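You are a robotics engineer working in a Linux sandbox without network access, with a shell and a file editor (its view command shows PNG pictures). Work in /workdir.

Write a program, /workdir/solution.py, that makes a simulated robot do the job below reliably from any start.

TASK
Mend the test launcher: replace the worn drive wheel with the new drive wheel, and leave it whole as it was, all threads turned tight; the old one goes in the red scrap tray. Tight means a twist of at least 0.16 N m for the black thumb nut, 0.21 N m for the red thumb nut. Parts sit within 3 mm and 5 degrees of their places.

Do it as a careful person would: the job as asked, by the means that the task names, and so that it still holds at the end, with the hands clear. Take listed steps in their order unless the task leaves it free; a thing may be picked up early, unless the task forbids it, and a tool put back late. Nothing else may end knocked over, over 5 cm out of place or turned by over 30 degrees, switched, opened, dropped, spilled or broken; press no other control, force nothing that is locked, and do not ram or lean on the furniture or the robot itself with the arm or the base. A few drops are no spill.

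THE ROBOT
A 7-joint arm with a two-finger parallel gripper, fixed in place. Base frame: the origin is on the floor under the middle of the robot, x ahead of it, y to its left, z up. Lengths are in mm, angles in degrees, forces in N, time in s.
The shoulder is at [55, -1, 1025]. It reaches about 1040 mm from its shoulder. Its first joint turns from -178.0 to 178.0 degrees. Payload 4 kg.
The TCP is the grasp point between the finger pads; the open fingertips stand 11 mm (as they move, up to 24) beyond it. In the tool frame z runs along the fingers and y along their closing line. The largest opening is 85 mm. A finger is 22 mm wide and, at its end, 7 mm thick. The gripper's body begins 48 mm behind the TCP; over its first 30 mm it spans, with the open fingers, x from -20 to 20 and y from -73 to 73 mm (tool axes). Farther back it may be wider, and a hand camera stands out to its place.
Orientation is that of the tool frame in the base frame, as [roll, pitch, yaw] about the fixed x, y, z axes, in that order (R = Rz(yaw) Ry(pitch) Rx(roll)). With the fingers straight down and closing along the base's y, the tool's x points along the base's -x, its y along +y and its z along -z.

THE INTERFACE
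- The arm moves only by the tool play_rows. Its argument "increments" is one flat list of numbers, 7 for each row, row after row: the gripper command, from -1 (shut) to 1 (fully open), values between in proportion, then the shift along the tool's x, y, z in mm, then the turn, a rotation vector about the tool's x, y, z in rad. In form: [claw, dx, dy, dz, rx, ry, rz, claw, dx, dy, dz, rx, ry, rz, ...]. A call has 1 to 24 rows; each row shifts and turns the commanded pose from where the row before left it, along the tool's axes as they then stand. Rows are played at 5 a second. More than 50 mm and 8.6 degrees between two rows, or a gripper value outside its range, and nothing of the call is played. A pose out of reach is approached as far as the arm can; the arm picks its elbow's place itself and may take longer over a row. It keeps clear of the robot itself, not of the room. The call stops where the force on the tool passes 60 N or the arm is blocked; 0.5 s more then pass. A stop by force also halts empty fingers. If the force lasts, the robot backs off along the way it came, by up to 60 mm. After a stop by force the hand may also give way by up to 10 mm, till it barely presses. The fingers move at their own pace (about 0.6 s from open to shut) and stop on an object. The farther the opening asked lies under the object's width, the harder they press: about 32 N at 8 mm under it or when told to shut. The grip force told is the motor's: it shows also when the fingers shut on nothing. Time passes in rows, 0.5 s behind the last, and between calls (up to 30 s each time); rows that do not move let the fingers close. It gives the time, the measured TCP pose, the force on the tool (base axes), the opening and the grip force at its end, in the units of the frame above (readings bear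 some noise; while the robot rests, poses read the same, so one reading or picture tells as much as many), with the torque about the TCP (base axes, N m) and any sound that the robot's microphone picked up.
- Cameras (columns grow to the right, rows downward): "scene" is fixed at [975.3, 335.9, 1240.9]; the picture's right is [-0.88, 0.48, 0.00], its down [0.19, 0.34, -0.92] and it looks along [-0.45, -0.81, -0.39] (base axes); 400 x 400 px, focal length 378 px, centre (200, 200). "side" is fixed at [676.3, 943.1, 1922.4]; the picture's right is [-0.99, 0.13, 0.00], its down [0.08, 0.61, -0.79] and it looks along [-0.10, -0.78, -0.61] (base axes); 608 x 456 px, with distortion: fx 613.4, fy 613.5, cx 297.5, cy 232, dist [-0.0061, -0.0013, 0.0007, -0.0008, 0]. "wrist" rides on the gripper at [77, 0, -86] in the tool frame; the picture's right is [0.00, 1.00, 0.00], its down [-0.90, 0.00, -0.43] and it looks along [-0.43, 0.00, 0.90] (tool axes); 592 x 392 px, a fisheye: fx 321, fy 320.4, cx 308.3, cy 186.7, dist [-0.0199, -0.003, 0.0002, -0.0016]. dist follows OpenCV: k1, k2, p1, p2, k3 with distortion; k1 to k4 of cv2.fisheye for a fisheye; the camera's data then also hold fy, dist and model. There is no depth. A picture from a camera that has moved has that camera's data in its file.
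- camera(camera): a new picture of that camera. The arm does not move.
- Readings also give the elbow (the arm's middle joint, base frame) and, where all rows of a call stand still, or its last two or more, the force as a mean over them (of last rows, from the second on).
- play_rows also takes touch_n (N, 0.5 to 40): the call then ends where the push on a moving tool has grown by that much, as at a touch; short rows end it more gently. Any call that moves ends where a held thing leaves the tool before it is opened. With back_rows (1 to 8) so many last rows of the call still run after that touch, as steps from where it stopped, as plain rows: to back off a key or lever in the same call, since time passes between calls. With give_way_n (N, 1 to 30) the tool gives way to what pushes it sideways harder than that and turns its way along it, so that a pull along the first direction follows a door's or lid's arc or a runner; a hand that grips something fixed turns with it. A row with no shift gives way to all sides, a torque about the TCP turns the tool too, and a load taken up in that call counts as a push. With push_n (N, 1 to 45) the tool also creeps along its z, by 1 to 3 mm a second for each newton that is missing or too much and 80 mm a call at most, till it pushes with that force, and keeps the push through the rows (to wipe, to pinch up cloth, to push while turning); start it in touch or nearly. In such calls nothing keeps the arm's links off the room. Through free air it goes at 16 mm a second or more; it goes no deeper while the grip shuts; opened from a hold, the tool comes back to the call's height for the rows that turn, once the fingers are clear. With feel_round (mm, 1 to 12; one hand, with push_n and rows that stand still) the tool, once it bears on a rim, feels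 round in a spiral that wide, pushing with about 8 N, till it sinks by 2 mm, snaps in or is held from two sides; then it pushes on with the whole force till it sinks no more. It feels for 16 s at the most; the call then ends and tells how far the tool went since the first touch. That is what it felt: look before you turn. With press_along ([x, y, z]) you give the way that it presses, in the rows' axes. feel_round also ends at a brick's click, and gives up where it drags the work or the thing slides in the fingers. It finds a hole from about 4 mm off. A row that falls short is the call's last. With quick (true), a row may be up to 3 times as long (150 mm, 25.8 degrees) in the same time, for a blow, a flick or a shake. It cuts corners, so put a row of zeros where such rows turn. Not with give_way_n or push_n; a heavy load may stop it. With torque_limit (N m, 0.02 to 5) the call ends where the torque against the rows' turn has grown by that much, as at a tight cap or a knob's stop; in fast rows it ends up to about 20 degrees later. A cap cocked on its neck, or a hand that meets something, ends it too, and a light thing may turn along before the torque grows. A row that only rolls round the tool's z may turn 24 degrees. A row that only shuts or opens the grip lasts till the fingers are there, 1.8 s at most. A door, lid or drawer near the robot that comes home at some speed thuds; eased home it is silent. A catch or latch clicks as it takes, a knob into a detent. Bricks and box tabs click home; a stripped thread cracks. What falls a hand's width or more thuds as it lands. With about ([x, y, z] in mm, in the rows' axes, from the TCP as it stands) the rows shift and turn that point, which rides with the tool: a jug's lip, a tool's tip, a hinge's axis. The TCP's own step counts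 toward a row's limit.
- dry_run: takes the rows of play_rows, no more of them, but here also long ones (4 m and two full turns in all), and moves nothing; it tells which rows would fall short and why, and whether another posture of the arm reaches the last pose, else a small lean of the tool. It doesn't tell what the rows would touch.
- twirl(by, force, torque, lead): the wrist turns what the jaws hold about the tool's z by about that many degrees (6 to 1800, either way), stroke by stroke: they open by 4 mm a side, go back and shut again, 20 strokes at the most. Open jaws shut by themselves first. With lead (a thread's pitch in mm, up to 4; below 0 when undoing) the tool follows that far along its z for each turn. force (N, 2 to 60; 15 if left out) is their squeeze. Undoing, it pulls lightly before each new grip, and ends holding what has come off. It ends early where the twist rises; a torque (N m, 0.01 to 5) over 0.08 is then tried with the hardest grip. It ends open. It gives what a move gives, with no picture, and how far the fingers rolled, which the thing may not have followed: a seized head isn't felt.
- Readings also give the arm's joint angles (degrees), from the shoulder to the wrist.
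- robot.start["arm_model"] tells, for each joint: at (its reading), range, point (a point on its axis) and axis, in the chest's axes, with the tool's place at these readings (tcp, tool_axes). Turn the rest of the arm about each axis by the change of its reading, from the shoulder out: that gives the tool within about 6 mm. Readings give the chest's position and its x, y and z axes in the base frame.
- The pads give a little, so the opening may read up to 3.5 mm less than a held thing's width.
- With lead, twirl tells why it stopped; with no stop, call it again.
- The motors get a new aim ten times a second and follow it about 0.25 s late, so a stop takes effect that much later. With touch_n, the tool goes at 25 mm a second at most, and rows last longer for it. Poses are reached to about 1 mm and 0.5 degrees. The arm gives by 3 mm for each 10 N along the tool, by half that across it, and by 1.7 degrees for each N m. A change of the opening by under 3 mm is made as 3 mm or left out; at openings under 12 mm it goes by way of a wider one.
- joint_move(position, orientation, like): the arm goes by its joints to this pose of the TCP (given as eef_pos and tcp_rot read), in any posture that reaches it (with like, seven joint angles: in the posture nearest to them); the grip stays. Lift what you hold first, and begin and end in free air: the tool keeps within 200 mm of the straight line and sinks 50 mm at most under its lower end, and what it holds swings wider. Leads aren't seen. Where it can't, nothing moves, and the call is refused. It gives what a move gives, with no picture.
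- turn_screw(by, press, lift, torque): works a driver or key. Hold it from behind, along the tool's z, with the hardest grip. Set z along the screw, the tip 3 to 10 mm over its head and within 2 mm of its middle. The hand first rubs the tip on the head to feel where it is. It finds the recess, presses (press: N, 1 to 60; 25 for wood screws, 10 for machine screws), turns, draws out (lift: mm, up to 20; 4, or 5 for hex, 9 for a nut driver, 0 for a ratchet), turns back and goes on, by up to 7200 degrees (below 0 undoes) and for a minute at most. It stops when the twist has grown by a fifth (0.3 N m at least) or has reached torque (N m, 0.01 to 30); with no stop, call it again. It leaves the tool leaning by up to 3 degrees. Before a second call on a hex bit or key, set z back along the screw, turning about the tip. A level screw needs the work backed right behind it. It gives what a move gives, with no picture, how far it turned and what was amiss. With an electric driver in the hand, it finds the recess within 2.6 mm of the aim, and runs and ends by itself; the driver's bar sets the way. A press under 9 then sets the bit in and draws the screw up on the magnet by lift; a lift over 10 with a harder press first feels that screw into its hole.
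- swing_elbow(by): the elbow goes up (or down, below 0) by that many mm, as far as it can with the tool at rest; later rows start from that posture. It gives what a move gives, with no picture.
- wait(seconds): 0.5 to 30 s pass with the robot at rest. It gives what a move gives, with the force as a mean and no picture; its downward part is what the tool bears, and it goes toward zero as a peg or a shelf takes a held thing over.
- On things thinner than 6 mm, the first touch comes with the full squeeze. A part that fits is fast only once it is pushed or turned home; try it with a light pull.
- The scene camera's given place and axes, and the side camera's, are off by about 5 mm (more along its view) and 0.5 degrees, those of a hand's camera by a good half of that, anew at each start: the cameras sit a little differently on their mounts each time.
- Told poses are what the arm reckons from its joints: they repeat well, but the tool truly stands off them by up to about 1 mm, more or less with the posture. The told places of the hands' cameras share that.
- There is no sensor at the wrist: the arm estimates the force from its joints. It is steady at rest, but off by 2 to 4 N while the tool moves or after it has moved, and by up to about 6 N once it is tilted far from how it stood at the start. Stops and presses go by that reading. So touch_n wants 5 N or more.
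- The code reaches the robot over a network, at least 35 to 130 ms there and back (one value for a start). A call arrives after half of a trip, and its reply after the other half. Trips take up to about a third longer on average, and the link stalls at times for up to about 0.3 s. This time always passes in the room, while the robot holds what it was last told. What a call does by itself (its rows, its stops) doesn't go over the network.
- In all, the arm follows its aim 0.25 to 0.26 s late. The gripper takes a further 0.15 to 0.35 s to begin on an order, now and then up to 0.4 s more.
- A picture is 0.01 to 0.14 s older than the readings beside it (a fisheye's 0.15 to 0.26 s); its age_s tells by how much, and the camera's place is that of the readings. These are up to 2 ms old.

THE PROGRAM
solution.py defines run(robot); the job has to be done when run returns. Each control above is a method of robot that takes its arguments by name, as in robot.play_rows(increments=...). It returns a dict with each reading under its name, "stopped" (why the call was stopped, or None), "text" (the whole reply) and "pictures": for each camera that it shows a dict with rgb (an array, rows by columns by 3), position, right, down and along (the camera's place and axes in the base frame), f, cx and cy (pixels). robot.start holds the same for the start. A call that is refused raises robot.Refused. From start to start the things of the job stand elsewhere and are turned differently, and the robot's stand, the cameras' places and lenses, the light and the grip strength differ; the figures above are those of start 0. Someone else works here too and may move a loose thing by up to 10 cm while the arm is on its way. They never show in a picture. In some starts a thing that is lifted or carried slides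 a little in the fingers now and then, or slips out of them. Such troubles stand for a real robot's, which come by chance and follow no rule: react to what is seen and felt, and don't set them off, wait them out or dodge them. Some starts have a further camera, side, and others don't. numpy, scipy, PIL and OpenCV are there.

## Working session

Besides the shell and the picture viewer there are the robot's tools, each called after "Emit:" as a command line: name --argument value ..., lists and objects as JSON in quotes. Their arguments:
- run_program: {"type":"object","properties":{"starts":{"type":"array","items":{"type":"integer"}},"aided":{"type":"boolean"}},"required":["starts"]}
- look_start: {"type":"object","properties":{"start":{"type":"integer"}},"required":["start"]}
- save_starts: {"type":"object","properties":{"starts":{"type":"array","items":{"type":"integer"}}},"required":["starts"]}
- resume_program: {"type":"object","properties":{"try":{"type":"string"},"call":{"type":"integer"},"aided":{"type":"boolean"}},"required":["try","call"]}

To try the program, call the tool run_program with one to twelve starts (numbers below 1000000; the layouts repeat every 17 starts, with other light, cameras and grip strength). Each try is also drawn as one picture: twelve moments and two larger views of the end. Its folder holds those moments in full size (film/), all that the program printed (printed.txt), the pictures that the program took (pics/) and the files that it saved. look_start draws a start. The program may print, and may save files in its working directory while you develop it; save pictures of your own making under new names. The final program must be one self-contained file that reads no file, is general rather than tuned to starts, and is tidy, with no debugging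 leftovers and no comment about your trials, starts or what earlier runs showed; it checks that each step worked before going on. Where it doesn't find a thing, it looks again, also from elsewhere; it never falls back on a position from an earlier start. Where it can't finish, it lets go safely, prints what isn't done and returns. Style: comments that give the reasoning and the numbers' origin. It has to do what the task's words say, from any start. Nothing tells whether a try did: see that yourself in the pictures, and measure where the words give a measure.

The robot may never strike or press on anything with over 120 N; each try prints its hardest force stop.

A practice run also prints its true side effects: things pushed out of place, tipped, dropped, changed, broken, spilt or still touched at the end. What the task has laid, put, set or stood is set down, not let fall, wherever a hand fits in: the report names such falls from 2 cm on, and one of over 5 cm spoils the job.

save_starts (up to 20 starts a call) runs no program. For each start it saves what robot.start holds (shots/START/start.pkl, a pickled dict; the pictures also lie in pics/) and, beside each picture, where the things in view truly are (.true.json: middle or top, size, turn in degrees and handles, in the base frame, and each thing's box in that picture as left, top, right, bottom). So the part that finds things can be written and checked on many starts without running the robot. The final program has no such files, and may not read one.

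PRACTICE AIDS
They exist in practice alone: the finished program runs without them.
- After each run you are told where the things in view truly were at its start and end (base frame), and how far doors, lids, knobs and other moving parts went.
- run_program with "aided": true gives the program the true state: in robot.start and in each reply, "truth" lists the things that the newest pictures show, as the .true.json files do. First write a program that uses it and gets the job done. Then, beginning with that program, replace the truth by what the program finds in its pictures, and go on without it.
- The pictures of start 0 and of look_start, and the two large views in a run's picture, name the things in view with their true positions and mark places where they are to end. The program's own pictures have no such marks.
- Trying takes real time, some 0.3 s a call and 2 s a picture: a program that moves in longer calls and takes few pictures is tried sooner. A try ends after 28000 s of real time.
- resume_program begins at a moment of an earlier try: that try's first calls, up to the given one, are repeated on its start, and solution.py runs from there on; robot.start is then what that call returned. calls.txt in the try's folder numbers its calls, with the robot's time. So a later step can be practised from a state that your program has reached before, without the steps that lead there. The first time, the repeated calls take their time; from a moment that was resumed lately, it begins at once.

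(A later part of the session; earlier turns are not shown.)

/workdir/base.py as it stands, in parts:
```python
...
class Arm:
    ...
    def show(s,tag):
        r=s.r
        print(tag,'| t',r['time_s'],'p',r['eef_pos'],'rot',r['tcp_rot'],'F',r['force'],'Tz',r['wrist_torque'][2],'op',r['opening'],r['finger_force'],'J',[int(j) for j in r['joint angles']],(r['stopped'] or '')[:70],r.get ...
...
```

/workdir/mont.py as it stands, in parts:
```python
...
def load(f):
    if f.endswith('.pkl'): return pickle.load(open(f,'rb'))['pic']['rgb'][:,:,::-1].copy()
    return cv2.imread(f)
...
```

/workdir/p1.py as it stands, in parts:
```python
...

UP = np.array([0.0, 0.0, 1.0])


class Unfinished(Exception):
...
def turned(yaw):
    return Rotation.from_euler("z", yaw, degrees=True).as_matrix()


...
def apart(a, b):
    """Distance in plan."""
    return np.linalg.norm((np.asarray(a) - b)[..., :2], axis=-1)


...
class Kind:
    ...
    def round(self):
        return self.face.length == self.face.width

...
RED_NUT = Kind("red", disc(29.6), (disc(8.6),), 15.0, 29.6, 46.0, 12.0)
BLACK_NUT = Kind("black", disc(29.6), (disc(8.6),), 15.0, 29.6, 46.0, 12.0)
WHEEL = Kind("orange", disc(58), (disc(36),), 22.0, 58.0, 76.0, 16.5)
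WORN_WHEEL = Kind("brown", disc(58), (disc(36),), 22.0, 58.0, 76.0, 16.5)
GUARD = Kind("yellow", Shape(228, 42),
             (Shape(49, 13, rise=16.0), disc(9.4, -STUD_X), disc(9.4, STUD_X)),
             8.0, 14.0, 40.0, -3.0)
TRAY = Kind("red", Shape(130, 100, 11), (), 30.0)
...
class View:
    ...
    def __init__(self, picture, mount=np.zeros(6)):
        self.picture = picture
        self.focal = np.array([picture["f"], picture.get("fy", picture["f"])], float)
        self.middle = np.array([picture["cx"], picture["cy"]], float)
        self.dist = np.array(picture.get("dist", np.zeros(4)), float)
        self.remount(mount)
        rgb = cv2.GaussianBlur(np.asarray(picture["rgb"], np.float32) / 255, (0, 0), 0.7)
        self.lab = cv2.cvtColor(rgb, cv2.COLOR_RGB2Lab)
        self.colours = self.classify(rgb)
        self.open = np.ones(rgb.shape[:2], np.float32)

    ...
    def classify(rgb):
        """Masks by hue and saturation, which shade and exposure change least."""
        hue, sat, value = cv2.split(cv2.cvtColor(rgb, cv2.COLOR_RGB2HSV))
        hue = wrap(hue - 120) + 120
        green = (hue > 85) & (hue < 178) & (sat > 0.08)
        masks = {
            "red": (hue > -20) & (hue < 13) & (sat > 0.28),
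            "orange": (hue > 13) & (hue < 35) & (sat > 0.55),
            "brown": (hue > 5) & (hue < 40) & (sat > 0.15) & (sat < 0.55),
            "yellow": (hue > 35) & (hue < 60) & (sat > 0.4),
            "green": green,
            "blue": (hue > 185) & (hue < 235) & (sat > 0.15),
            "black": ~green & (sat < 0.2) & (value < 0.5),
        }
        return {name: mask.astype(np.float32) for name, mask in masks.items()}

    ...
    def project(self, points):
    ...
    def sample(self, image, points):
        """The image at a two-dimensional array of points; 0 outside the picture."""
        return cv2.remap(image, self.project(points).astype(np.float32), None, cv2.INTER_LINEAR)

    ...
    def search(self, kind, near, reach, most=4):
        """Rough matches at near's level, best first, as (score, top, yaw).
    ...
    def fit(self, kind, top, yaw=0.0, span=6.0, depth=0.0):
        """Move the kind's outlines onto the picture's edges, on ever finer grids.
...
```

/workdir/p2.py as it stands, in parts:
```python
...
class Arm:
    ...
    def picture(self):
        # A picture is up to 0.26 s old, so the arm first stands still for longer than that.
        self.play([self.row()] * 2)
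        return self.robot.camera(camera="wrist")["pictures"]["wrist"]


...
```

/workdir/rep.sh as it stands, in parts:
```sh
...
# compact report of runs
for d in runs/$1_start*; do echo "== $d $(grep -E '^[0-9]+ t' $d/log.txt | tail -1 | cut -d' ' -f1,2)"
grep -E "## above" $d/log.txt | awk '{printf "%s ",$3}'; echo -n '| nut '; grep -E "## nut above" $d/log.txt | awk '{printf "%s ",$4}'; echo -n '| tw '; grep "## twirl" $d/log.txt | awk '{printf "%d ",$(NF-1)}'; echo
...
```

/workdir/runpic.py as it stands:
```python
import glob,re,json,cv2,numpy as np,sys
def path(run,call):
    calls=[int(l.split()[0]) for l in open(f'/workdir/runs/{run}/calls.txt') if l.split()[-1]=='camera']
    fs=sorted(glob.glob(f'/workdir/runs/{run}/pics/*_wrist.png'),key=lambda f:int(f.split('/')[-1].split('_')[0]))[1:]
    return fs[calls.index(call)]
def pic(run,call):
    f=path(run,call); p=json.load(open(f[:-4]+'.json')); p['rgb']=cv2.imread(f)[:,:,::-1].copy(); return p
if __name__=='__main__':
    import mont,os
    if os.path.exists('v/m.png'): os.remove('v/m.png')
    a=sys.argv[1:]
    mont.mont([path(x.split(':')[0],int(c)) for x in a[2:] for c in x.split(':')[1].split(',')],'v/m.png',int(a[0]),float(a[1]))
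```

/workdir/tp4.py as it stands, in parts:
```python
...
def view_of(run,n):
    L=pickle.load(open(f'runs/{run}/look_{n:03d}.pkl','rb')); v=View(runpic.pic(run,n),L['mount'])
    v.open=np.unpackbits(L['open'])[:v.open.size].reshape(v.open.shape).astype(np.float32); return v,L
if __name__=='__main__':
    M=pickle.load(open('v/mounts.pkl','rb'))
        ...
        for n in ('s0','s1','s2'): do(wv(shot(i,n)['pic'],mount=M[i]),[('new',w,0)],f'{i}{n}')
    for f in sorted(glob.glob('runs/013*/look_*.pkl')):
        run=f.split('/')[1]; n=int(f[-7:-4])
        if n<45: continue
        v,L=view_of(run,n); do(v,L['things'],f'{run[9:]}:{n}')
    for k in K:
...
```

```bash
cd /workdir && cat > tp5.py <<'EOF'
from tp4 import *
import re,sys
def crops(items,out='v/m.png',cols=6):
    ims=[]
    for run,n in items:
        v,L=view_of(run,n)
        for l in open(f'runs/{run}/log.txt'):
            m=re.search(r'## fit %d (\w+) (\w+) \S+ from \[(.*?)\] d \[(.*?)\]'%n,l)
            if m: break
        top=np.array(m[3].split(),float)+np.array(m[4].split(),float)
        c=v.project(top).astype(int)
        im=np.pad(v.picture['rgb'],((80,80),(80,80),(0,0)))[c[1]+10:c[1]+150,c[0]+10:c[0]+150]
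        im=cv2.resize(im,None,fx=2,fy=2,interpolation=cv2.INTER_CUBIC)
        cv2.putText(im,f'{run[9:]}:{n}',(3,14),0,0.5,(255,255,0),1)
        ims.append(im)
    while len(ims)%cols: ims.append(0*ims[0])
    cv2.imwrite(out,np.vstack([np.hstack(ims[i:i+cols]) for i in range(0,len(ims),cols)])[:,:,::-1])
if __name__=='__main__':
    items=[]
    for run in sorted(glob.glob('runs/01[34]_start*')):
        seen=set()
        for l in open(run+'/log.txt'):
            m=re.search(r'## fit (\d+) (put_on|reach_for) black .* e (\S+) c (\S+)',l)
            if m and m[2]==sys.argv[1] and float(m[3])>0.1 and m[2] not in seen:
                items.append((run[5:],int(m[1]))); seen.add(m[2]); print(items[-1],m[3],m[4])
    crops(items,cols=5)
EOF
python3 tp5.py put_on && cp v/m.png v/m1.png && python3 tp5.py reach_for
```

```text
('013_start1', 274) 0.42 1.0
('013_start14', 271) 0.35 1.0
('013_start9', 260) 0.35 1.0
('014_start0', 257) 0.25 0.83
('014_start10', 257) 0.49 0.98
('014_start11', 253) 0.42 0.97
('014_start12', 263) 0.6 1.0
('014_start16', 276) 0.44 0.93
('014_start2', 253) 0.32 0.95
('014_start3', 257) 0.33 0.96
('014_start5', 263) 0.37 1.0
('014_start6', 304) 0.61 1.0
('014_start7', 573) 0.47 0.74
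('014_start8', 260) 0.36 0.95
('013_start0', 293) 0.38 0.94
('013_start1', 256) 0.51 0.99
('013_start14', 254) 0.45 1.0
('013_start9', 243) 0.55 1.0
('014_start0', 241) 0.4 0.89
('014_start10', 240) 0.51 1.0
('014_start11', 238) 0.47 0.99
('014_start12', 249) 0.4 1.0
('014_start16', 262) 0.48 0.98
('014_start2', 240) 0.44 1.0
('014_start3', 242) 0.37 0.93
('014_start5', 245) 0.39 0.98
('014_start6', 290) 0.33 0.98
('014_start7', 233) 0.42 0.98
('014_start8', 245) 0.38 1.0
```

View /workdir/v/m1.png

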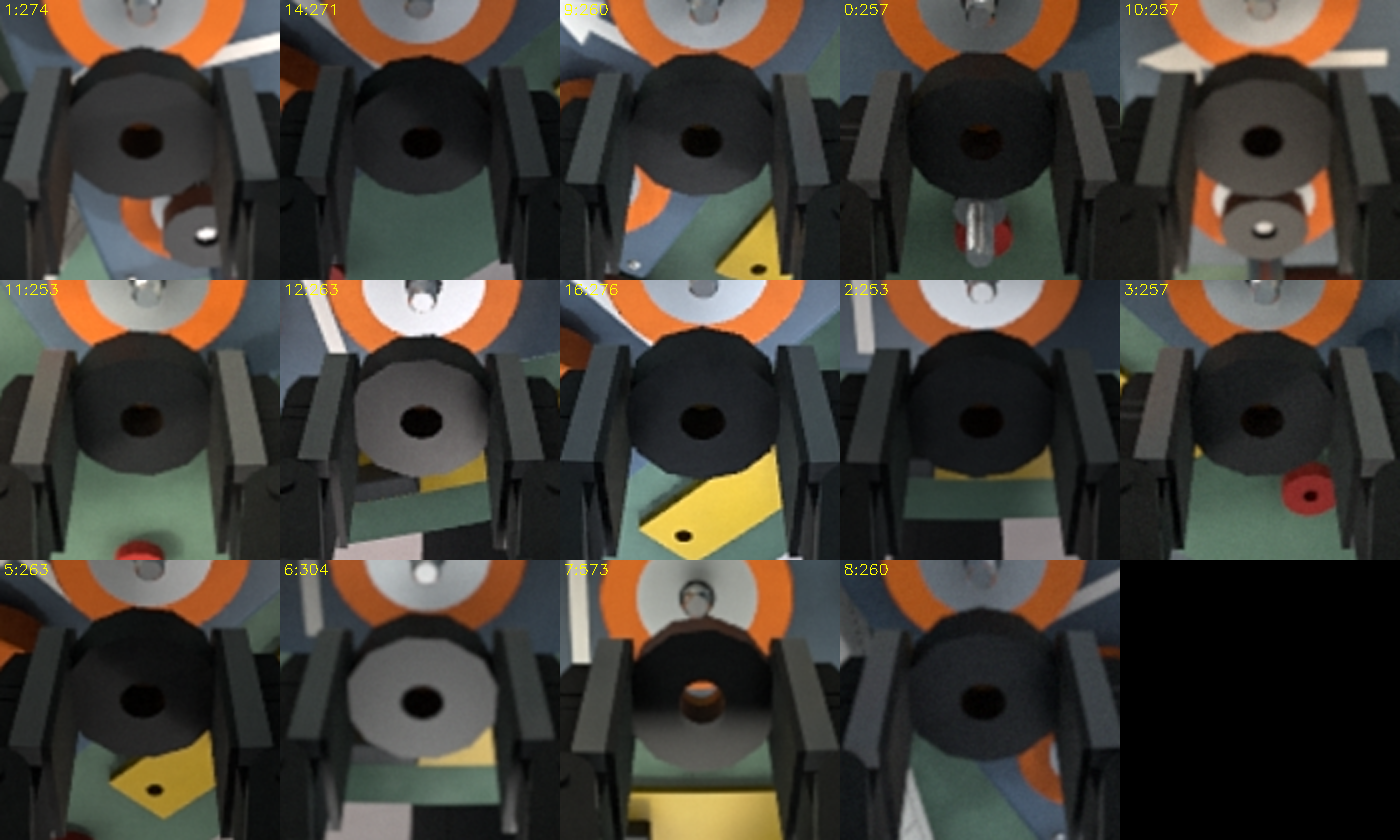

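View /workdir/v/m.png

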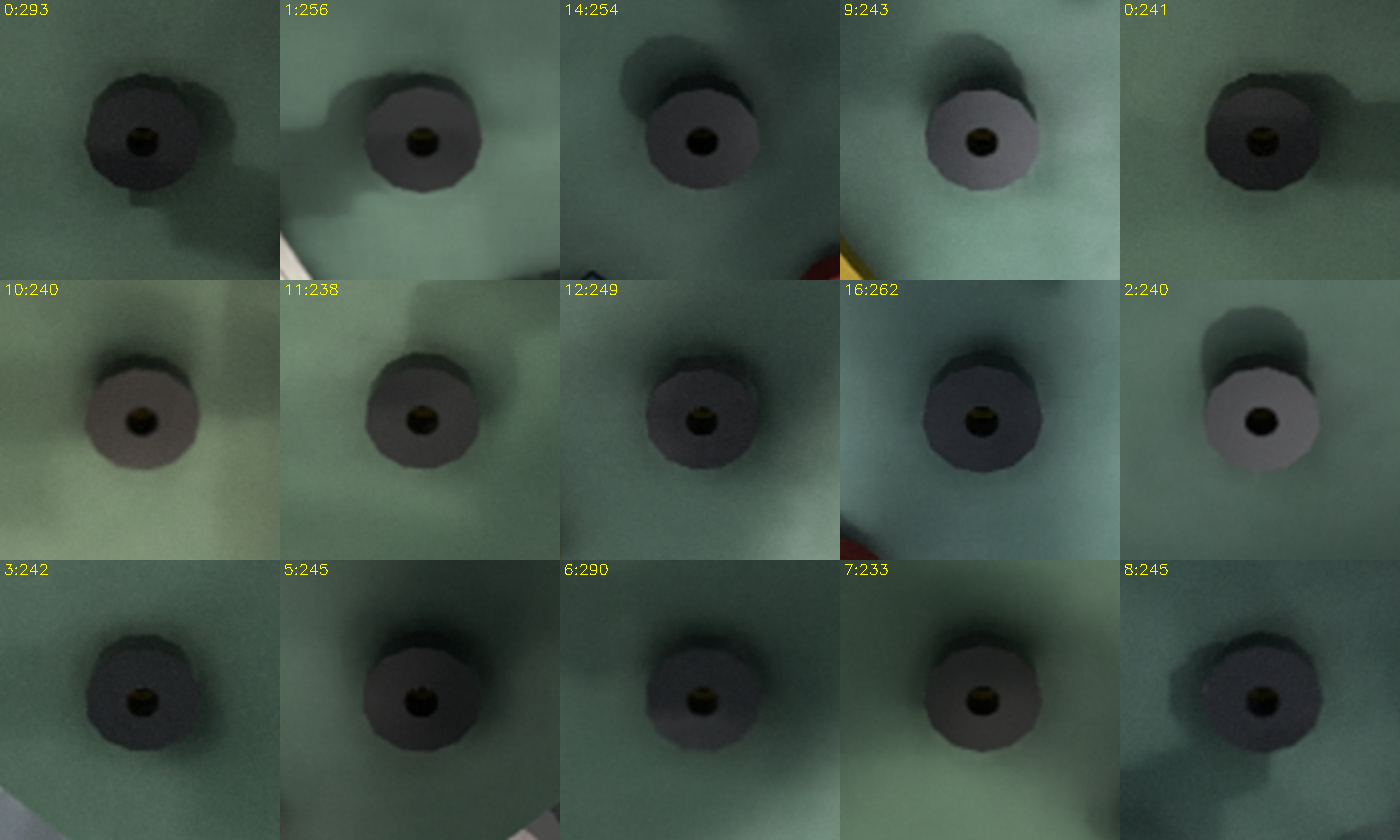

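```bash
cd /workdir && cat > tp6.py <<'EOF'
from tp5 import *
crops([('014_start7',n) for n in (262,279,296,365,469,521)]+[('014_start0',n) for n in (284,314,341,366)],cols=5)
for run,n in [('014_start7',n) for n in (262,279,365)]+[('014_start0',284),('014_start5',245)]:
    v,L=view_of(run,n)
    for l in open(f'runs/{run}/log.txt'):
        m=re.search(r'## fit %d (\w+) (\w+) \S+ from \[(.*?)\] d \[(.*?)\]'%n,l)
        if m: break
    top=np.array(m[3].split(),float)+np.array(m[4].split(),float)
    rgb=cv2.GaussianBlur(v.picture['rgb'].astype(np.float32),(0,0),0.7)
    for r in (2,8,12,19,24):
        pts=top+r*np.array([turned(a)[:,0] for a in range(0,360,60)])
        print(run,n,r,[tuple(int(x) for x in c) for c in v.sample(rgb,pts[None])[0]])
EOF
python3 tp6.py
```

```text
014_start7 262 2 [(0, 1, 0), (19, 22, 12), (13, 16, 8), (24, 26, 14), (11, 13, 6), (0, 0, 0)]
014_start7 262 8 [(25, 27, 27), (25, 26, 27), (25, 28, 28), (26, 28, 28), (25, 26, 26), (27, 29, 28)]
014_start7 262 12 [(23, 26, 25), (24, 27, 26), (37, 38, 37), (25, 27, 26), (23, 26, 25), (24, 26, 26)]
014_start7 262 19 [(37, 49, 40), (62, 75, 64), (58, 73, 62), (38, 52, 43), (27, 39, 32), (32, 42, 35)]
014_start7 262 24 [(47, 62, 51), (67, 83, 70), (67, 84, 70), (45, 61, 50), (37, 50, 43), (44, 58, 49)]
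014_start7 279 2 [(1, 2, 0), (17, 20, 10), (11, 14, 7), (15, 18, 10), (8, 10, 4), (0, 1, 0)]
014_start7 279 8 [(22, 23, 23), (22, 24, 23), (24, 25, 25), (22, 24, 23), (22, 24, 23), (23, 24, 24)]
014_start7 279 12 [(22, 24, 23), (22, 24, 23), (33, 33, 33), (21, 23, 23), (21, 23, 23), (22, 24, 23)]
014_start7 279 19 [(34, 46, 37), (56, 69, 59), (53, 67, 56), (36, 48, 39), (26, 36, 30), (29, 39, 32)]
014_start7 279 24 [(43, 58, 48), (62, 76, 65), (61, 78, 64), (41, 56, 46), (34, 46, 39), (40, 54, 45)]
014_start7 365 2 [(0, 1, 0), (15, 19, 10), (13, 16, 8), (17, 19, 9), (9, 10, 4), (0, 1, 0)]
014_start7 365 8 [(22, 24, 23), (22, 23, 23), (22, 24, 23), (22, 24, 23), (22, 24, 24), (23, 25, 25)]
014_start7 365 12 [(22, 24, 23), (22, 24, 24), (25, 26, 26), (22, 24, 24), (22, 24, 23), (22, 24, 24)]
014_start7 365 19 [(36, 47, 39), (56, 69, 59), (55, 70, 58), (33, 45, 37), (27, 37, 31), (30, 41, 34)]
014_start7 365 24 [(46, 61, 51), (62, 76, 65), (61, 76, 64), (41, 55, 45), (35, 48, 40), (43, 57, 47)]
014_start0 284 2 [(5, 2, 1), (7, 2, 0), (5, 3, 1), (6, 4, 3), (6, 5, 4), (5, 2, 1)]
014_start0 284 8 [(14, 16, 16), (17, 19, 19), (14, 15, 15), (13, 14, 15), (17, 17, 18), (15, 16, 17)]
014_start0 284 12 [(15, 16, 16), (16, 17, 18), (7, 8, 8), (13, 15, 14), (18, 18, 19), (11, 12, 12)]
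014_start0 284 19 [(27, 26, 18), (37, 30, 26), (65, 65, 63), (47, 62, 51), (51, 56, 54), (21, 21, 19)]
014_start0 284 24 [(46, 56, 64), (81, 83, 84), (20, 21, 17), (26, 27, 24), (51, 23, 19), (63, 61, 59)]
014_start5 245 2 [(1, 2, 0), (2, 2, 2), (2, 2, 1), (2, 2, 1), (11, 11, 3), (11, 9, 1)]
014_start5 245 8 [(39, 38, 38), (33, 33, 33), (25, 26, 26), (23, 24, 25), (27, 27, 28), (34, 35, 34)]
014_start5 245 12 [(44, 43, 43), (34, 34, 34), (25, 27, 27), (24, 25, 25), (25, 26, 26), (36, 36, 36)]
014_start5 245 19 [(64, 78, 67), (54, 66, 57), (49, 62, 54), (31, 41, 35), (11, 16, 14), (25, 33, 29)]
014_start5 245 24 [(74, 90, 78), (58, 71, 61), (53, 67, 57), (45, 56, 49), (23, 33, 28), (37, 49, 41)]
```

View /workdir/v/m.png

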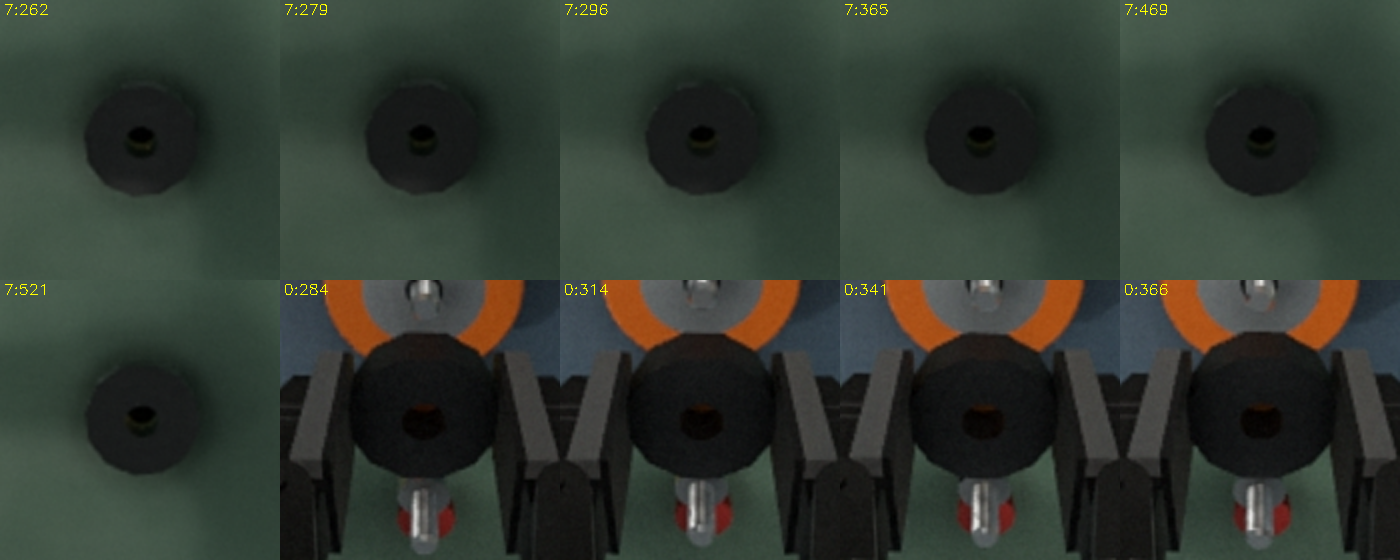

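```bash
cd /workdir && grep -n -A26 "## above 4.0" runs/014_start16/log.txt | cut -c1-230; grep -B9 -A3 "held thing left" runs/014_start11/log.txt | cut -c1-200 | head -30; python3 -c "
import json,glob
f=sorted(glob.glob('shots/1/**/*.true.json',recursive=True))
print(f)
for x in f[:3]:
    d=json.load(open(x)); d=d if isinstance(d,list) else d.get('things',d)
    print([ (t.get('name'),t.get('middle') or t.get('top')) for t in d])
"
```

```text
483:   ## above 4.0
484-427 t1062 fasten>put_on 5 {'push_n': 8, 'feel_round': 5} p [417.1, -559.4, 887.8] r [-180, -1, -4] F [0, -1, 11] T -0.18 op 28.0  
485-428 t1063 fasten>put_on 1  p [417.1, -559.4, 887.8] r [180, -1, -4] F [0, -2, 8] T -0.15 op 28.0  
486-429 t1065 fasten>put_on>feel_down 3 {'touch_n': 7} p [417.1, -559.3, 887.7] r [180, -1, -4] F [0, -2, 4] T -0.14 op 28.0 stopped in row 3: the force on the tool changed by as much as was asked; the commanded pose now lies on t
487-   ## above -2.3
488-430 t1082 fasten>put_on 5 {'push_n': 8, 'feel_round': 5} p [416.9, -559.1, 887.1] r [180, 0, -7] F [2, -10, 9] T 0.13 op 27.5  
489-431 t1083 fasten>put_on 1  p [416.9, -559.1, 887.1] r [180, 0, -6] F [2, -10, 7] T 0.08 op 27.5  
490-432 t1084 fasten>put_on>feel_down 2 {'touch_n': 7} p [416.9, -559.1, 887.1] r [180, 0, -6] F [1, -9, 12] T 0.08 op 27.5  
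491-   ## above -2.9
492-433 t1086 fasten>put_on 5 {'touch_n': 25} p [417.3, -552.8, 893.9] r [-180, 0, -6] F [-1, -2, 1] T 0.0 op 27.5  
493->>> Trying again: the arm fell short.
494-434 t1087 park>carry_over>travel 1  p [417.2, -553.0, 909.6] r [-180, 0, -6] F [0, 0, 2] T -0.06 op 27.5  
495-435 t1089 park>carry_over>travel 7  p [307.0, -545.1, 910.6] r [180, 0, 45] F [0, 0, 1] T -0.02 op 27.5  
496-436 t1090 park>carry_over>travel 3  p [308.0, -545.0, 811.9] r [180, 0, 45] F [-1, 0, -1] T 0.01 op 27.5  
497-437 t1092 park>look 2  p [307.6, -544.8, 811.6] r [180, 0, 45] F [-1, 0, -1] T 0.01 op 27.5  
498-438 camera park>look
499-439 t1092 park>set_down 1  p [308.1, -544.9, 798.4] r [180, 0, 45] F [-1, 0, 2] T 0.02 op 27.5  
500-440 t1094 park>set_down 5 {'touch_n': 8} p [307.9, -545.0, 776.5] r [180, 0, 45] F [0, -1, 3] T -0.06 op 27.5  
501-441 t1097 park>set_down>feel_down 12 {'touch_n': 7} p [308.0, -544.9, 764.0] r [180, 0, 45] F [0, -2, 4] T -0.14 op 27.5 stopped in row 10: the force on the tool changed by as much as was asked; the commanded pose now lies on 
502-442 t1098 park>set_down>release>jaws 1  p [308.0, -544.9, 763.9] r [180, 0, 45] F [0, -2, 4] T -0.14 op 41.5  
503-443 t1100 fasten>put_on>take>reach_for>jaws 1  p [308.0, -544.9, 763.9] r [180, 0, 45] F [0, -2, 4] T -0.14 op 84.8  
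504-444 t1101 fasten>put_on>take>reach_for>travel 1  p [308.1, -545.2, 766.3] r [180, 0, 45] F [1, -1, 2] T 0.0 op 84.8  
505-445 t1102 fasten>put_on>take>reach_for>travel 2  p [307.4, -544.2, 812.2] r [180, 0, 45] F [-1, -1, 1] T -0.08 op 84.8  
506-446 t1103 fasten>put_on>take>reach_for>look 2  p [307.8, -544.2, 811.7] r [180, 0, 45] F [-1, -1, 1] T -0.08 op 84.8  
507-447 camera fasten>put_on>take>reach_for>look
508-   ## fit 447 reach_for red 29.6 from [ 307.84 -545.06  755.06] d [-0.52 -0.35  0.  ] dyaw 0.0 e 0.66 c 1.0
509-448 t1104 fasten>put_on>take>reach_for>lower>jaws 1  p [307.5, -544.9, 811.6] r [180, 0, 45] F [-1, -1, 1] T -0.15 op 46.0  
417 t983 fasten>put_on>take>reach_for>lower>centre 1  p [279.4, -531.3, 793.0] r [-180, 0, -75] F [0, 1, 1] T -0.03 op 46.4  
418 t984 fasten>put_on>take>reach_for>lower>centre 1  p [279.9, -532.8, 793.3] r [-180, 0, -75] F [1, 2, 1] T -0.01 op 46.4  
419 t986 fasten>put_on>take>reach_for>lower 7 {'touch_n': 10} p [280.0, -532.4, 767.3] r [-180, 0, -75] F [0, 0, 1] T -0.1 op 46.4  
420 t986 fasten>put_on>take>reach_for>lower>centre 1  p [280.0, -532.4, 767.4] r [-180, 0, -75] F [0, 0, 1] T -0.09 op 46.4  
421 t987 fasten>put_on>take>reach_for>lower>centre 1  p [280.0, -532.4, 767.4] r [-180, 0, -75] F [0, 0, 1] T -0.1 op 46.4  
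422 t988 fasten>put_on>take>reach_for>lower>centre 1  p [279.3, -531.9, 767.4] r [-180, 0, -75] F [0, 0, 0] T -0.1 op 46.4  
423 t989 fasten>put_on>take>reach_for>lower>centre 1  p [280.0, -532.7, 767.6] r [-180, 0, -75] F [0, 0, -1] T -0.08 op 46.4  
424 t990 fasten>put_on>take>grip>jaws 1  p [280.0, -532.7, 767.5] r [-180, 0, -75] F [0, 0, -1] T -0.08 op 29.1  
425 t991 fasten>put_on>take 3 {'touch_n': 20} p [279.7, -531.8, 776.1] r [-180, 0, -75] F [-1, 1, -2] T -0.05 op 29.1  
426 t993 fasten>put_on>carry_over>travel 5  p [280.2, -531.5, 911.2] r [-180, 0, -75] F [0, 0, -1] T -0.11 op 0.0 stopped in row 5: the held thing left the tool; the commanded pose is now the measured
>>> Trying again: stopped in row 5: the held thing left the tool; the commanded pose is now the measured one.
>>> Trying again: the red nut slipped out.
427 t995 fasten>put_on>take>reach_for>jaws 1  p [280.1, -531.7, 911.3] r [-180, 0, -75] F [0, 1, -1] T -0.11 op 85.2  
428 t996 fasten>put_on>take>reach_for>locate>jaws 1  p [280.1, -531.7, 911.3] r [-180, 0, -75] F [0, 1, -1] T -0.1 op 85.2  
['shots/1/pics/000_scene.true.json', 'shots/1/pics/000_side.true.json', 'shots/1/pics/000_wrist.true.json']
[('wheel guard', None), ('drive wheel', None), ('drive wheel', None), ('black thumb nut', None), ('red thumb nut', None), ('black thumb nut', None), ('red thumb nut', None), ('worn drive wheel', None), ('red scrap tray', [658.0, -177.0, 743.0])]
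[('wheel guard', None), ('drive wheel', None), ('drive wheel', None), ('black thumb nut', None), ('red thumb nut', None), ('black thumb nut', None), ('red thumb nut', None), ('worn drive wheel', None), ('red scrap tray', [658.0, -177.0, 743.0])]
[('wheel guard', None), ('drive wheel', None), ('drive wheel', None), ('black thumb nut', None), ('red thumb nut', None), ('black thumb nut', None), ('red thumb nut', None), ('worn drive wheel', None), ('red scrap tray', [658.0, -177.0, 743.0])]
```

```bash
cd /workdir && cat > tp7.py <<'EOF'
from tp5 import *
for run in sorted(glob.glob('runs/01[34]_start*')):
    out=[]
    for l in open(run+'/log.txt'):
        m=re.search(r'## fit (\d+) (reach_for) black \S+ from \[(.*?)\] d \[(.*?)\].* e (\S+) c (\S+)',l)
        if m and float(m[5])>0.1 and len(out)<2:
            v,L=view_of(run[5:],int(m[1])); top=np.array(m[3].split(),float)+np.array(m[4].split(),float)
            rgb=cv2.GaussianBlur(v.picture['rgb'].astype(np.float32),(0,0),0.7)
            ring=lambda rs,dz: v.sample(rgb,np.array([top+r*turned(a)[:,0]-dz*UP for r in rs for a in range(0,360,10)])[None])[0]
            f=lambda c:(2*c[:,1]-c[:,0]-c[:,2])/(c.sum(1)+20)
            a,b=ring((7,10,12),0),ring((24,30,36),15)
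            print(run[5:],m[1],'nut',np.median(a,0).round(),np.percentile(f(a),[5,50,95]).round(3),'table',np.median(b,0).round(),np.percentile(f(b),[5,50,95]).round(3)); out.append(1)
EOF
python3 tp7.py
```

```text
013_start0 293 nut [31. 32. 32.] [-0.006  0.008  0.028] table [61. 77. 66.] [0.114 0.131 0.142]
013_start1 256 nut [50. 51. 51.] [-0.006 -0.002  0.004] table [ 86. 107.  92.] [0.104 0.117 0.122]
013_start14 254 nut [43. 44. 46.] [-0.014 -0.008 -0.   ] table [54. 68. 63.] [0.085 0.109 0.118]
013_start9 243 nut [78. 80. 83.] [-0.011 -0.006  0.002] table [ 99. 124. 113.] [0.08  0.105 0.116]
014_start0 241 nut [27. 29. 29.] [-0.     0.009  0.025] table [68. 86. 72.] [0.117 0.128 0.14 ]
014_start0 270 nut [24. 25. 26.] [-0.008  0.01   0.026] table [61. 77. 65.] [0.118 0.128 0.14 ]
014_start10 240 nut [65. 61. 56.] [-0.001  0.006  0.014] table [ 89. 104.  83.] [0.102 0.122 0.131]
014_start11 238 nut [50. 51. 49.] [0.005 0.015 0.024] table [ 86. 106.  87.] [0.112 0.129 0.146]
014_start12 249 nut [35. 37. 38.] [-0.015 -0.004  0.008] table [63. 78. 71.] [0.091 0.108 0.121]
014_start16 262 nut [36. 40. 43.] [-0.013 -0.005  0.004] table [68. 88. 83.] [0.091 0.101 0.111]
014_start2 240 nut [81. 82. 84.] [-0.01  -0.006 -0.002] table [ 79. 100.  90.] [0.078 0.103 0.116]
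014_start3 242 nut [33. 36. 37.] [0.002 0.012 0.026] table [65. 85. 72.] [0.12  0.131 0.143]
014_start5 245 nut [30. 31. 31.] [-0.005  0.004  0.014] table [50. 63. 54.] [0.091 0.114 0.134]
014_start6 290 nut [31. 34. 35.] [-0.003  0.009  0.019] table [48. 64. 56.] [0.108 0.126 0.137]
014_start7 233 nut [40. 41. 40.] [0.011 0.02  0.028] table [63. 79. 66.] [0.113 0.139 0.149]
014_start7 262 nut [25. 27. 27.] [0.013 0.025 0.035] table [51. 68. 57.] [0.116 0.138 0.149]
014_start8 245 nut [37. 40. 43.] [-0.021 -0.005  0.01 ] table [57. 75. 70.] [0.096 0.109 0.124]
```

```bash
cd /workdir && cp p1.py v/p1_014.py && cp p2.py v/p2_014.py && python3 - <<'EOF'
s=open('p1.py').read()
s=s.replace('''        self.lab = cv2.cvtColor(rgb, cv2.COLOR_RGB2Lab)
''','''        # The root lifts the shadows, where a black nut's bore would else hardly show.
        self.lab = cv2.cvtColor(rgb**GAMMA, cv2.COLOR_RGB2Lab) * GAIN
''')
s=s.replace('''        green = (hue > 85) & (hue < 178) & (sat > 0.08)
''','''        # Near black, grain makes up hue and saturation. So the dull green of the table is told
        # from a shaded black nut by its excess of green: about 0.11 against 0.01.
        excess = rgb @ np.float32([-1, 2, -1]) / (rgb.sum(axis=2) + 0.08)
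''')
s=s.replace('''"green": green,''','''"green": (hue > 85) & (hue < 178) & (excess > 0.045),''')
s=s.replace('''"black": ~green & (sat < 0.2) & (value < 0.5),''','''"black": (excess < 0.06) & (sat * value < 0.2 * value + 0.015) & (value < 0.5),''')
s=s.replace('UP = np.array([0.0, 0.0, 1.0])','UP = np.array([0.0, 0.0, 1.0])\nimport os\nGAMMA,GAIN=float(os.environ.get("G",0.6)),float(os.environ.get("K",1.0))')
open('p1.py','w').write(s)
EOF
cat > tp8.py <<'EOF'
# close looks: scores at the true place, and the best scores from wrong places
from tp5 import *
K={('black','29.6'):BLACK_NUT,('red','29.6'):RED_NUT,('orange','58'):WHEEL,('brown','58'):WORN_WHEEL,('yellow','228'):GUARD,('red','130'):TRAY}
T={};F={};D={}
rng=np.random.default_rng(0)
for run in sorted(glob.glob('runs/01[34]_start*')):
    cnt=0
    for l in open(run+'/log.txt'):
        m=re.search(r'## fit (\d+) (reach_for|put_on|scrap) (\w+) (\S+) from \[(.*?)\] d \[(.*?)\].* e (\S+) c (\S+)',l)
        if not m or float(m[7])<0.1 or m[3]=='yellow' or m[4]=='130': continue
        kind=K[m[3],m[4]]; key=(m[2],m[3])
        v,L=view_of(run[5:],int(m[1])); top=np.array(m[5].split(),float); old=top+np.array(m[6].split(),float)
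        s=v.fit(kind,top,0,span=6 if m[2]=='put_on' else 8,depth=6*(m[2]=='scrap'))
        tag=run[14:]+':'+m[1]
        T.setdefault(key,[]).append((round(float(s.edges),2),round(float(s.colour),2),tag)); D.setdefault(key,[]).append(apart(s.top,old))
        if m[2]=='reach_for':
          for k in range(2):
            w=old+turned(rng.uniform(0,360))[:,0]*rng.uniform(12,25)
            s=v.fit(kind,w,0,span=8)
            if apart(s.top,old)>3: F.setdefault(key,[]).append((round(float(s.edges),2),round(float(s.colour),2),round(float(apart(s.top,old)))))
for k in T:
    print(k,len(T[k]),'move %.2f %.2f'%(np.median(D[k]),max(D[k])),'low e',sorted(T[k])[:4],'low c',sorted(T[k],key=lambda x:x[1])[:2])
    if k in F: print('    false',sorted(F[k],key=lambda x:-x[0]-x[1]/2)[:5])
EOF
(G=0.6 K=1 python3 tp8.py > v/a.txt &  G=0.45 K=1.4 python3 tp8.py > v/b.txt; wait); cat v/a.txt; echo; cat v/b.txt; grep -il crack runs/*/log.txt runs/*/printed.txt | head
```

```text
('reach_for', 'brown') 16 move 0.10 0.26 low e [(0.42, 1.0, '6:186'), (0.44, 0.99, '8:189'), (0.44, 1.0, '14:186'), (0.44, 1.0, '3:181')] low c [(0.53, 0.99, '16:186'), (0.44, 0.99, '8:189')]
    false [(0.13, 0.51, 11), (0.17, 0.38, 11), (0.11, 0.47, 11), (0.16, 0.35, 12), (0.12, 0.43, 12)]
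('scrap', 'brown') 15 move 0.14 0.53 low e [(0.43, 1.0, '9:204'), (0.45, 1.0, '1:217'), (0.46, 1.0, '10:209'), (0.46, 1.0, '8:208')] low c [(0.5, 1.0, '0:213'), (0.45, 1.0, '1:217')]
('reach_for', 'orange') 17 move 0.10 0.21 low e [(0.63, 1.0, '0:219'), (0.65, 1.0, '14:228'), (0.67, 1.0, '2:209'), (0.67, 1.0, '3:214')] low c [(0.63, 1.0, '0:219'), (0.68, 1.0, '0:262')]
    false [(0.2, 0.48, 12), (0.2, 0.48, 12), (0.22, 0.43, 12), (0.2, 0.46, 12), (0.21, 0.42, 12)]
('put_on', 'orange') 17 move 0.12 3.60 low e [(0.09, 0.73, '0:235'), (0.19, 0.97, '6:233'), (0.38, 1.0, '10:227'), (0.39, 1.0, '3:228')] low c [(0.09, 0.73, '0:235'), (0.19, 0.97, '6:233')]
('reach_for', 'black') 37 move 0.07 0.19 low e [(0.35, 1.0, '6:290'), (0.38, 1.0, '8:245'), (0.4, 1.0, '3:242'), (0.41, 1.0, '7:417')] low c [(0.49, 0.98, '0:270'), (0.42, 0.99, '0:293')]
    false [(0.09, 0.59, 8), (0.06, 0.6, 7), (0.09, 0.53, 8), (0.12, 0.46, 11), (0.11, 0.48, 11)]
('put_on', 'black') 18 move 0.12 1.05 low e [(0.34, 1.0, '3:257'), (0.37, 0.99, '0:366'), (0.38, 0.99, '0:284'), (0.38, 1.0, '14:271')] low c [(0.39, 0.99, '0:257'), (0.38, 0.99, '0:284')]
('reach_for', 'red') 31 move 0.04 0.14 low e [(0.6, 1.0, '5:400'), (0.6, 1.0, '6:389'), (0.62, 1.0, '14:403'), (0.63, 1.0, '14:354')] low c [(0.65, 1.0, '1:356'), (0.65, 1.0, '1:409')]
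    false [(0.16, 0.66, 11), (0.18, 0.6, 11), (0.17, 0.62, 11), (0.19, 0.57, 11), (0.17, 0.61, 10)]
('put_on', 'red') 29 move 0.08 0.70 low e [(0.36, 1.0, '10:350'), (0.37, 1.0, '9:359'), (0.38, 0.98, '6:403'), (0.4, 1.0, '2:383')] low c [(0.61, 0.47, '14:420'), (0.55, 0.72, '14:370')]

('reach_for', 'brown') 16 move 0.10 0.26 low e [(0.48, 1.0, '6:186'), (0.49, 0.99, '8:189'), (0.49, 1.0, '3:181'), (0.51, 1.0, '14:186')] low c [(0.58, 0.99, '16:186'), (0.49, 0.99, '8:189')]
    false [(0.15, 0.51, 11), (0.19, 0.38, 11), (0.2, 0.34, 12), (0.13, 0.48, 12), (0.19, 0.35, 12)]
('scrap', 'brown') 15 move 0.23 0.47 low e [(0.48, 1.0, '9:204'), (0.5, 1.0, '1:217'), (0.51, 1.0, '10:209'), (0.52, 1.0, '6:213')] low c [(0.56, 1.0, '0:213'), (0.5, 1.0, '1:217')]
('reach_for', 'orange') 17 move 0.10 0.21 low e [(0.67, 1.0, '0:219'), (0.69, 1.0, '14:228'), (0.7, 1.0, '10:214'), (0.7, 1.0, '3:214')] low c [(0.67, 1.0, '0:219'), (0.71, 1.0, '0:262')]
    false [(0.23, 0.48, 12), (0.23, 0.48, 12), (0.24, 0.43, 12), (0.22, 0.46, 12), (0.26, 0.37, 12)]
('put_on', 'orange') 17 move 0.13 6.20 low e [(0.15, 0.73, '0:235'), (0.23, 0.97, '6:233'), (0.43, 1.0, '10:227'), (0.43, 1.0, '3:228')] low c [(0.15, 0.73, '0:235'), (0.23, 0.97, '6:233')]
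('reach_for', 'black') 37 move 0.04 0.20 low e [(0.42, 1.0, '6:290'), (0.44, 1.0, '8:245'), (0.46, 1.0, '3:242'), (0.48, 0.99, '7:400')] low c [(0.55, 0.98, '0:270'), (0.49, 0.99, '0:293')]
    false [(0.1, 0.58, 8), (0.15, 0.47, 11), (0.12, 0.53, 8), (0.08, 0.61, 7), (0.15, 0.46, 11)]
('put_on', 'black') 18 move 0.12 1.06 low e [(0.38, 1.0, '3:257'), (0.42, 0.99, '0:366'), (0.42, 1.0, '9:260'), (0.43, 1.0, '14:271')] low c [(0.44, 0.99, '0:284'), (0.46, 0.99, '0:314')]
('reach_for', 'red') 31 move 0.06 0.14 low e [(0.64, 1.0, '6:389'), (0.65, 1.0, '5:400'), (0.66, 1.0, '8:338'), (0.67, 1.0, '11:364')] low c [(0.68, 1.0, '1:356'), (0.68, 1.0, '1:409')]
    false [(0.18, 0.66, 11), (0.2, 0.6, 11), (0.19, 0.62, 11), (0.19, 0.61, 10), (0.18, 0.62, 11)]
('put_on', 'red') 29 move 0.11 0.70 low e [(0.41, 1.0, '9:359'), (0.42, 0.98, '6:403'), (0.42, 1.0, '10:350'), (0.44, 1.0, '8:348')] low c [(0.66, 0.47, '14:420'), (0.6, 0.72, '14:370')]
```

```bash
cd /workdir && sed -i 's/rgb\*\*GAMMA, cv2.COLOR_RGB2Lab) \* GAIN/rgb**0.6, cv2.COLOR_RGB2Lab)/; /^import os$/d; /^GAMMA,GAIN/d' p1.py && sed -i "s#runs/013\*/look#runs/01[34]*/look#; s#if n<45: continue#if n<45 or (run=='014_start7' and 300<n<540) or (run=='014_start4' and n>215): continue#" tp4.py && cat tp2.py tp3.py | head -70; (timeout 560 python3 tp4.py > v/a.txt 2>&1 & timeout 560 python3 tp.py > v/b.txt 2>&1; wait); cat v/a.txt v/b.txt
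```

```text
from tp import *
np.set_printoptions(precision=1,suppress=True,linewidth=220)
M=pickle.load(open('v/mounts.pkl','rb'))
for i in range(17):
    c,w,t,ty=things(i); out=f'{i:2d} '
    for kind,true,name in ((WHEEL,at_level(w,762),'W'),(TRAY,at_level(t,770),'T'),(RED_NUT,at_level(c,755),'R'),(BLACK_NUT,at_level(c,755),'B'),(GUARD,at_level(c,748),'G'),(WORN_WHEEL,at_level(c,762),'O')):
        t0=time.time()
        for n in ('s0','s1','s2'):
            v=wv(shot(i,n)['pic'],mount=M[i])
            for s in v.find(kind,at_level(c,true[2]),450):
                d=apart(s.top,true)
                out+=f' {name}{n[1]}:{d:.1f}({s.edges:.2f},{s.colour:.2f})'+(f'y{wrap(s.yaw-ty,180):.0f}' if name=='T' else '')
    print(out,'%.1fs'%(time.time()-t0))
from tp import *
np.set_printoptions(precision=1,suppress=True,linewidth=220)
az=lambda p:np.degrees(np.arctan2(p[1],p[0]-60))
for i in range(17):
    c,w,t,ty=things(i); out=f'{i:2d} '; t0=time.time()
    for cam in ('scene','side'):
        L=View(start(i)['pictures'][cam]).launchers()
        out+=cam+' '+' '.join(f'{s:.2f}:{az(p)-az(c):.0f}/{p[2]:.0f}' for s,p,y in L[:3])+' '
    for n in ('s0','s2'):
        v=wv(shot(i,n)['pic']); L=v.launchers()
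        for sc,p,y in L[:1]:
            s=v.fit(CLOSED_GUARD,p,y,span=10,depth=20)
            out+=f'| {sc:.2f} {p[2]:.0f} -> {s.top-at_level(c,856)} y{wrap(s.yaw-45,180):.1f} ({s.edges:.2f},{s.colour:.2f})'
    print(out,'%.1fs'%(time.time()-t0))
R true 263 weakest [(0.16, 0.34, 0.28, False, '11:120'), (0.24, 0.39, 0.65, False, '0:284'), (0.24, 0.42, 0.57, False, '0:257'), (0.24, 0.43, 0.59, False, '0:366'), (0.25, 0.42, 0.57, False, '0:341'), (0.28, 0.43, 0.66, False, '0:314'), (0.25, 0.58, 0.4, False, '0:178')] 
  least green [(0.41, 0.87, 0.11, True, '6:233'), (0.16, 0.34, 0.28, False, '11:120'), (0.34, 0.53, 0.36, False, '9:119'), (0.33, 0.51, 0.36, False, '12:120')]
R false 787 [(0.74, 1.0, 1.0, True, '11:432'), (0.63, 1.0, 1.0, True, '2:355'), (0.7, 1.0, 1.0, True, '2:364'), (0.27, 0.8, 0.94, True, '0:429'), (0.5, 0.98, 0.89, True, '0:270'), (0.5, 0.98, 0.89, True, '0:297'), (0.51, 0.98, 0.89, True, '0:327'), (0.28, 0.94, 0.82, True, '9:260'), (0.34, 0.96, 0.81, True, '1:119'), (0.71, 1.0, 0.76, True, '2:368')]
B true 51 weakest [(0.35, 1.0, 1.0, True, '6:290'), (0.38, 1.0, 1.0, True, '8:245'), (0.41, 0.96, 1.0, True, '4:196'), (0.39, 1.0, 1.0, True, '3:242'), (0.49, 0.8, 0.78, True, '4:200'), (0.49, 0.83, 1.0, True, '4:204'), (0.42, 0.98, 1.0, True, '0:293')] 
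  least green [(0.49, 0.8, 0.78, True, '4:200'), (0.45, 0.99, 0.87, True, '5:214'), (0.42, 0.98, 0.88, True, '0:225'), (0.5, 0.99, 0.89, True, '2:194')]
B false 1447 [(0.43, 0.99, 1.0, True, '0:302'), (0.52, 0.83, 1.0, True, '0:306'), (0.45, 0.99, 1.0, True, '6:273'), (0.38, 0.95, 1.0, True, '6:278'), (0.45, 0.68, 1.0, True, '6:282'), (0.47, 0.84, 1.0, True, '6:286'), (0.46, 0.99, 1.0, True, '7:245'), (0.42, 0.85, 1.0, True, '7:250'), (0.49, 0.64, 1.0, True, '7:254'), (0.52, 0.8, 1.0, True, '7:258')]
W true 117 weakest [(0.19, 0.44, 0.21, False, '7s1'), (0.39, 0.53, 0.43, False, '7:179'), (0.4, 0.57, 0.2, True, '1:119'), (0.5, 0.64, 0.2, True, '1s1'), (0.51, 0.77, 0.22, True, '3:119'), (0.55, 0.77, 0.21, True, '5:117'), (0.57, 0.81, 0.33, True, '3s1')] 
  least green [(0.57, 0.92, 0.19, True, '5s1'), (0.5, 0.64, 0.2, True, '1s1'), (0.4, 0.57, 0.2, True, '1:119'), (0.19, 0.44, 0.21, False, '7s1')]
W false 393 [(0.31, 0.93, 0.86, True, '15s1'), (0.76, 0.99, 0.84, True, '16:217'), (0.72, 0.99, 0.82, True, '16:225'), (0.73, 0.98, 0.8, True, '14:224'), (0.68, 1.0, 0.74, True, '16:212'), (0.62, 0.99, 0.68, True, '14:219'), (0.35, 0.86, 0.52, True, '11:185'), (0.71, 0.98, 0.5, True, '16:221'), (0.4, 0.6, 0.0, True, '9s0'), (0.44, 0.68, 0.0, True, '12s2')]
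0 10 mount [-0.13  4.   -2.78] [-0.1  0.1  0.1] err [ 0.01  0.13 -0.15 -0.36] sep 199.5 rms px 0.28 max 0.65 [0.49 0.96] 0.4s
1 10 mount [0.78 3.43 0.96] [-0.28  0.22 -0.08] err [ 0.36  0.2   0.19 -0.01] sep 199.7 rms px 0.44 max 1.22 [0.59 0.98] 0.4s
2 10 mount [-1.32 -0.46  1.42] [-0.56  0.36 -0.26] err [ 0.65 -0.34  0.67 -0.29] sep 200.0 rms px 0.38 max 0.99 [0.48 0.99] 0.3s
3 10 mount [-1.27 -1.1  -3.49] [-0.27  0.09  0.03] err [ 0.57 -0.29  0.4  -0.27] sep 199.9 rms px 0.27 max 0.65 [0.55 0.97] 0.3s
4 10 mount [0.25 1.11 5.21] [-0.09  0.24 -0.03] err [-0.06 -0.2   0.33 -0.29] sep 200.2 rms px 0.41 max 1.12 [0.5  0.99] 0.3s
5 10 mount [ 2.35 -1.95  1.85] [-0.15  0.28  0.15] err [ 0.05  0.31 -0.09 -0.08] sep 199.6 rms px 0.17 max 0.42 [0.53 0.98] 0.3s
6 10 mount [ 1.41  1.4  -2.09] [-0.4   0.24 -0.04] err [0.28 0.48 0.   0.25] sep 199.6 rms px 0.35 max 0.87 [0.52 0.96] 0.3s
7 10 mount [-2.14  2.45  1.58] [-0.26 -0.08  0.12] err [ 0.84  0.05  0.83 -0.07] sep 199.9 rms px 0.16 max 0.34 [0.56 0.98] 0.3s
8 10 mount [-0.79  3.01  3.7 ] [ 0.09  0.13 -0.09] err [-0.19  0.42 -0.36  0.03] sep 199.6 rms px 0.40 max 1.10 [0.53 0.99] 0.3s
9 10 mount [ 4.09 -1.26 -4.06] [ 0.15 -0.02 -0.12] err [0.94 0.45 0.36 0.31] sep 199.5 rms px 0.46 max 1.29 [0.56 0.96] 0.3s
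10 10 mount [ 0.67 -1.9  -3.  ] [0.13 0.05 0.32] err [-1.03 -0.21 -0.77 -0.43] sep 200.0 rms px 0.26 max 0.60 [0.52 0.92] 0.3s
11 10 mount [ 3.   -2.32 -1.  ] [-0.11  0.1   0.2 ] err [ 0.36 -0.29  0.27 -0.37] sep 199.9 rms px 0.24 max 0.49 [0.55 0.97] 0.3s
12 10 mount [ 1.06 -0.19 -5.73] [-0.14  0.28 -0.12] err [-0.39 -0.3  -0.44 -0.35] sep 199.9 rms px 0.36 max 1.19 [0.5  0.95] 0.3s
13 10 mount [-1.03 -2.99 -1.1 ] [-0.09  0.11  0.15] err [ 0.05 -0.2   0.06 -0.11] sep 200.1 rms px 0.36 max 1.10 [0.53 0.96] 0.3s
14 10 mount [-0.   -3.18 -5.59] [-0.4   0.28  0.06] err [ 0.5  -0.11  0.4  -0.21] sep 199.9 rms px 0.49 max 1.50 [0.44 0.97] 0.3s
15 10 mount [-1.94  1.48 -0.43] [-0.1   0.25  0.01] err [-0.77 -0.22 -0.69 -0.76] sep 199.7 rms px 0.40 max 1.27 [0.52 0.95] 0.3s
16 10 mount [1.85 0.24 3.52] [-0.1   0.23 -0.04] err [-0.58 -0.94 -0.36 -1.13] sep 200.0 rms px 0.24 max 0.55 [0.56 1.  ] 0.3s
```

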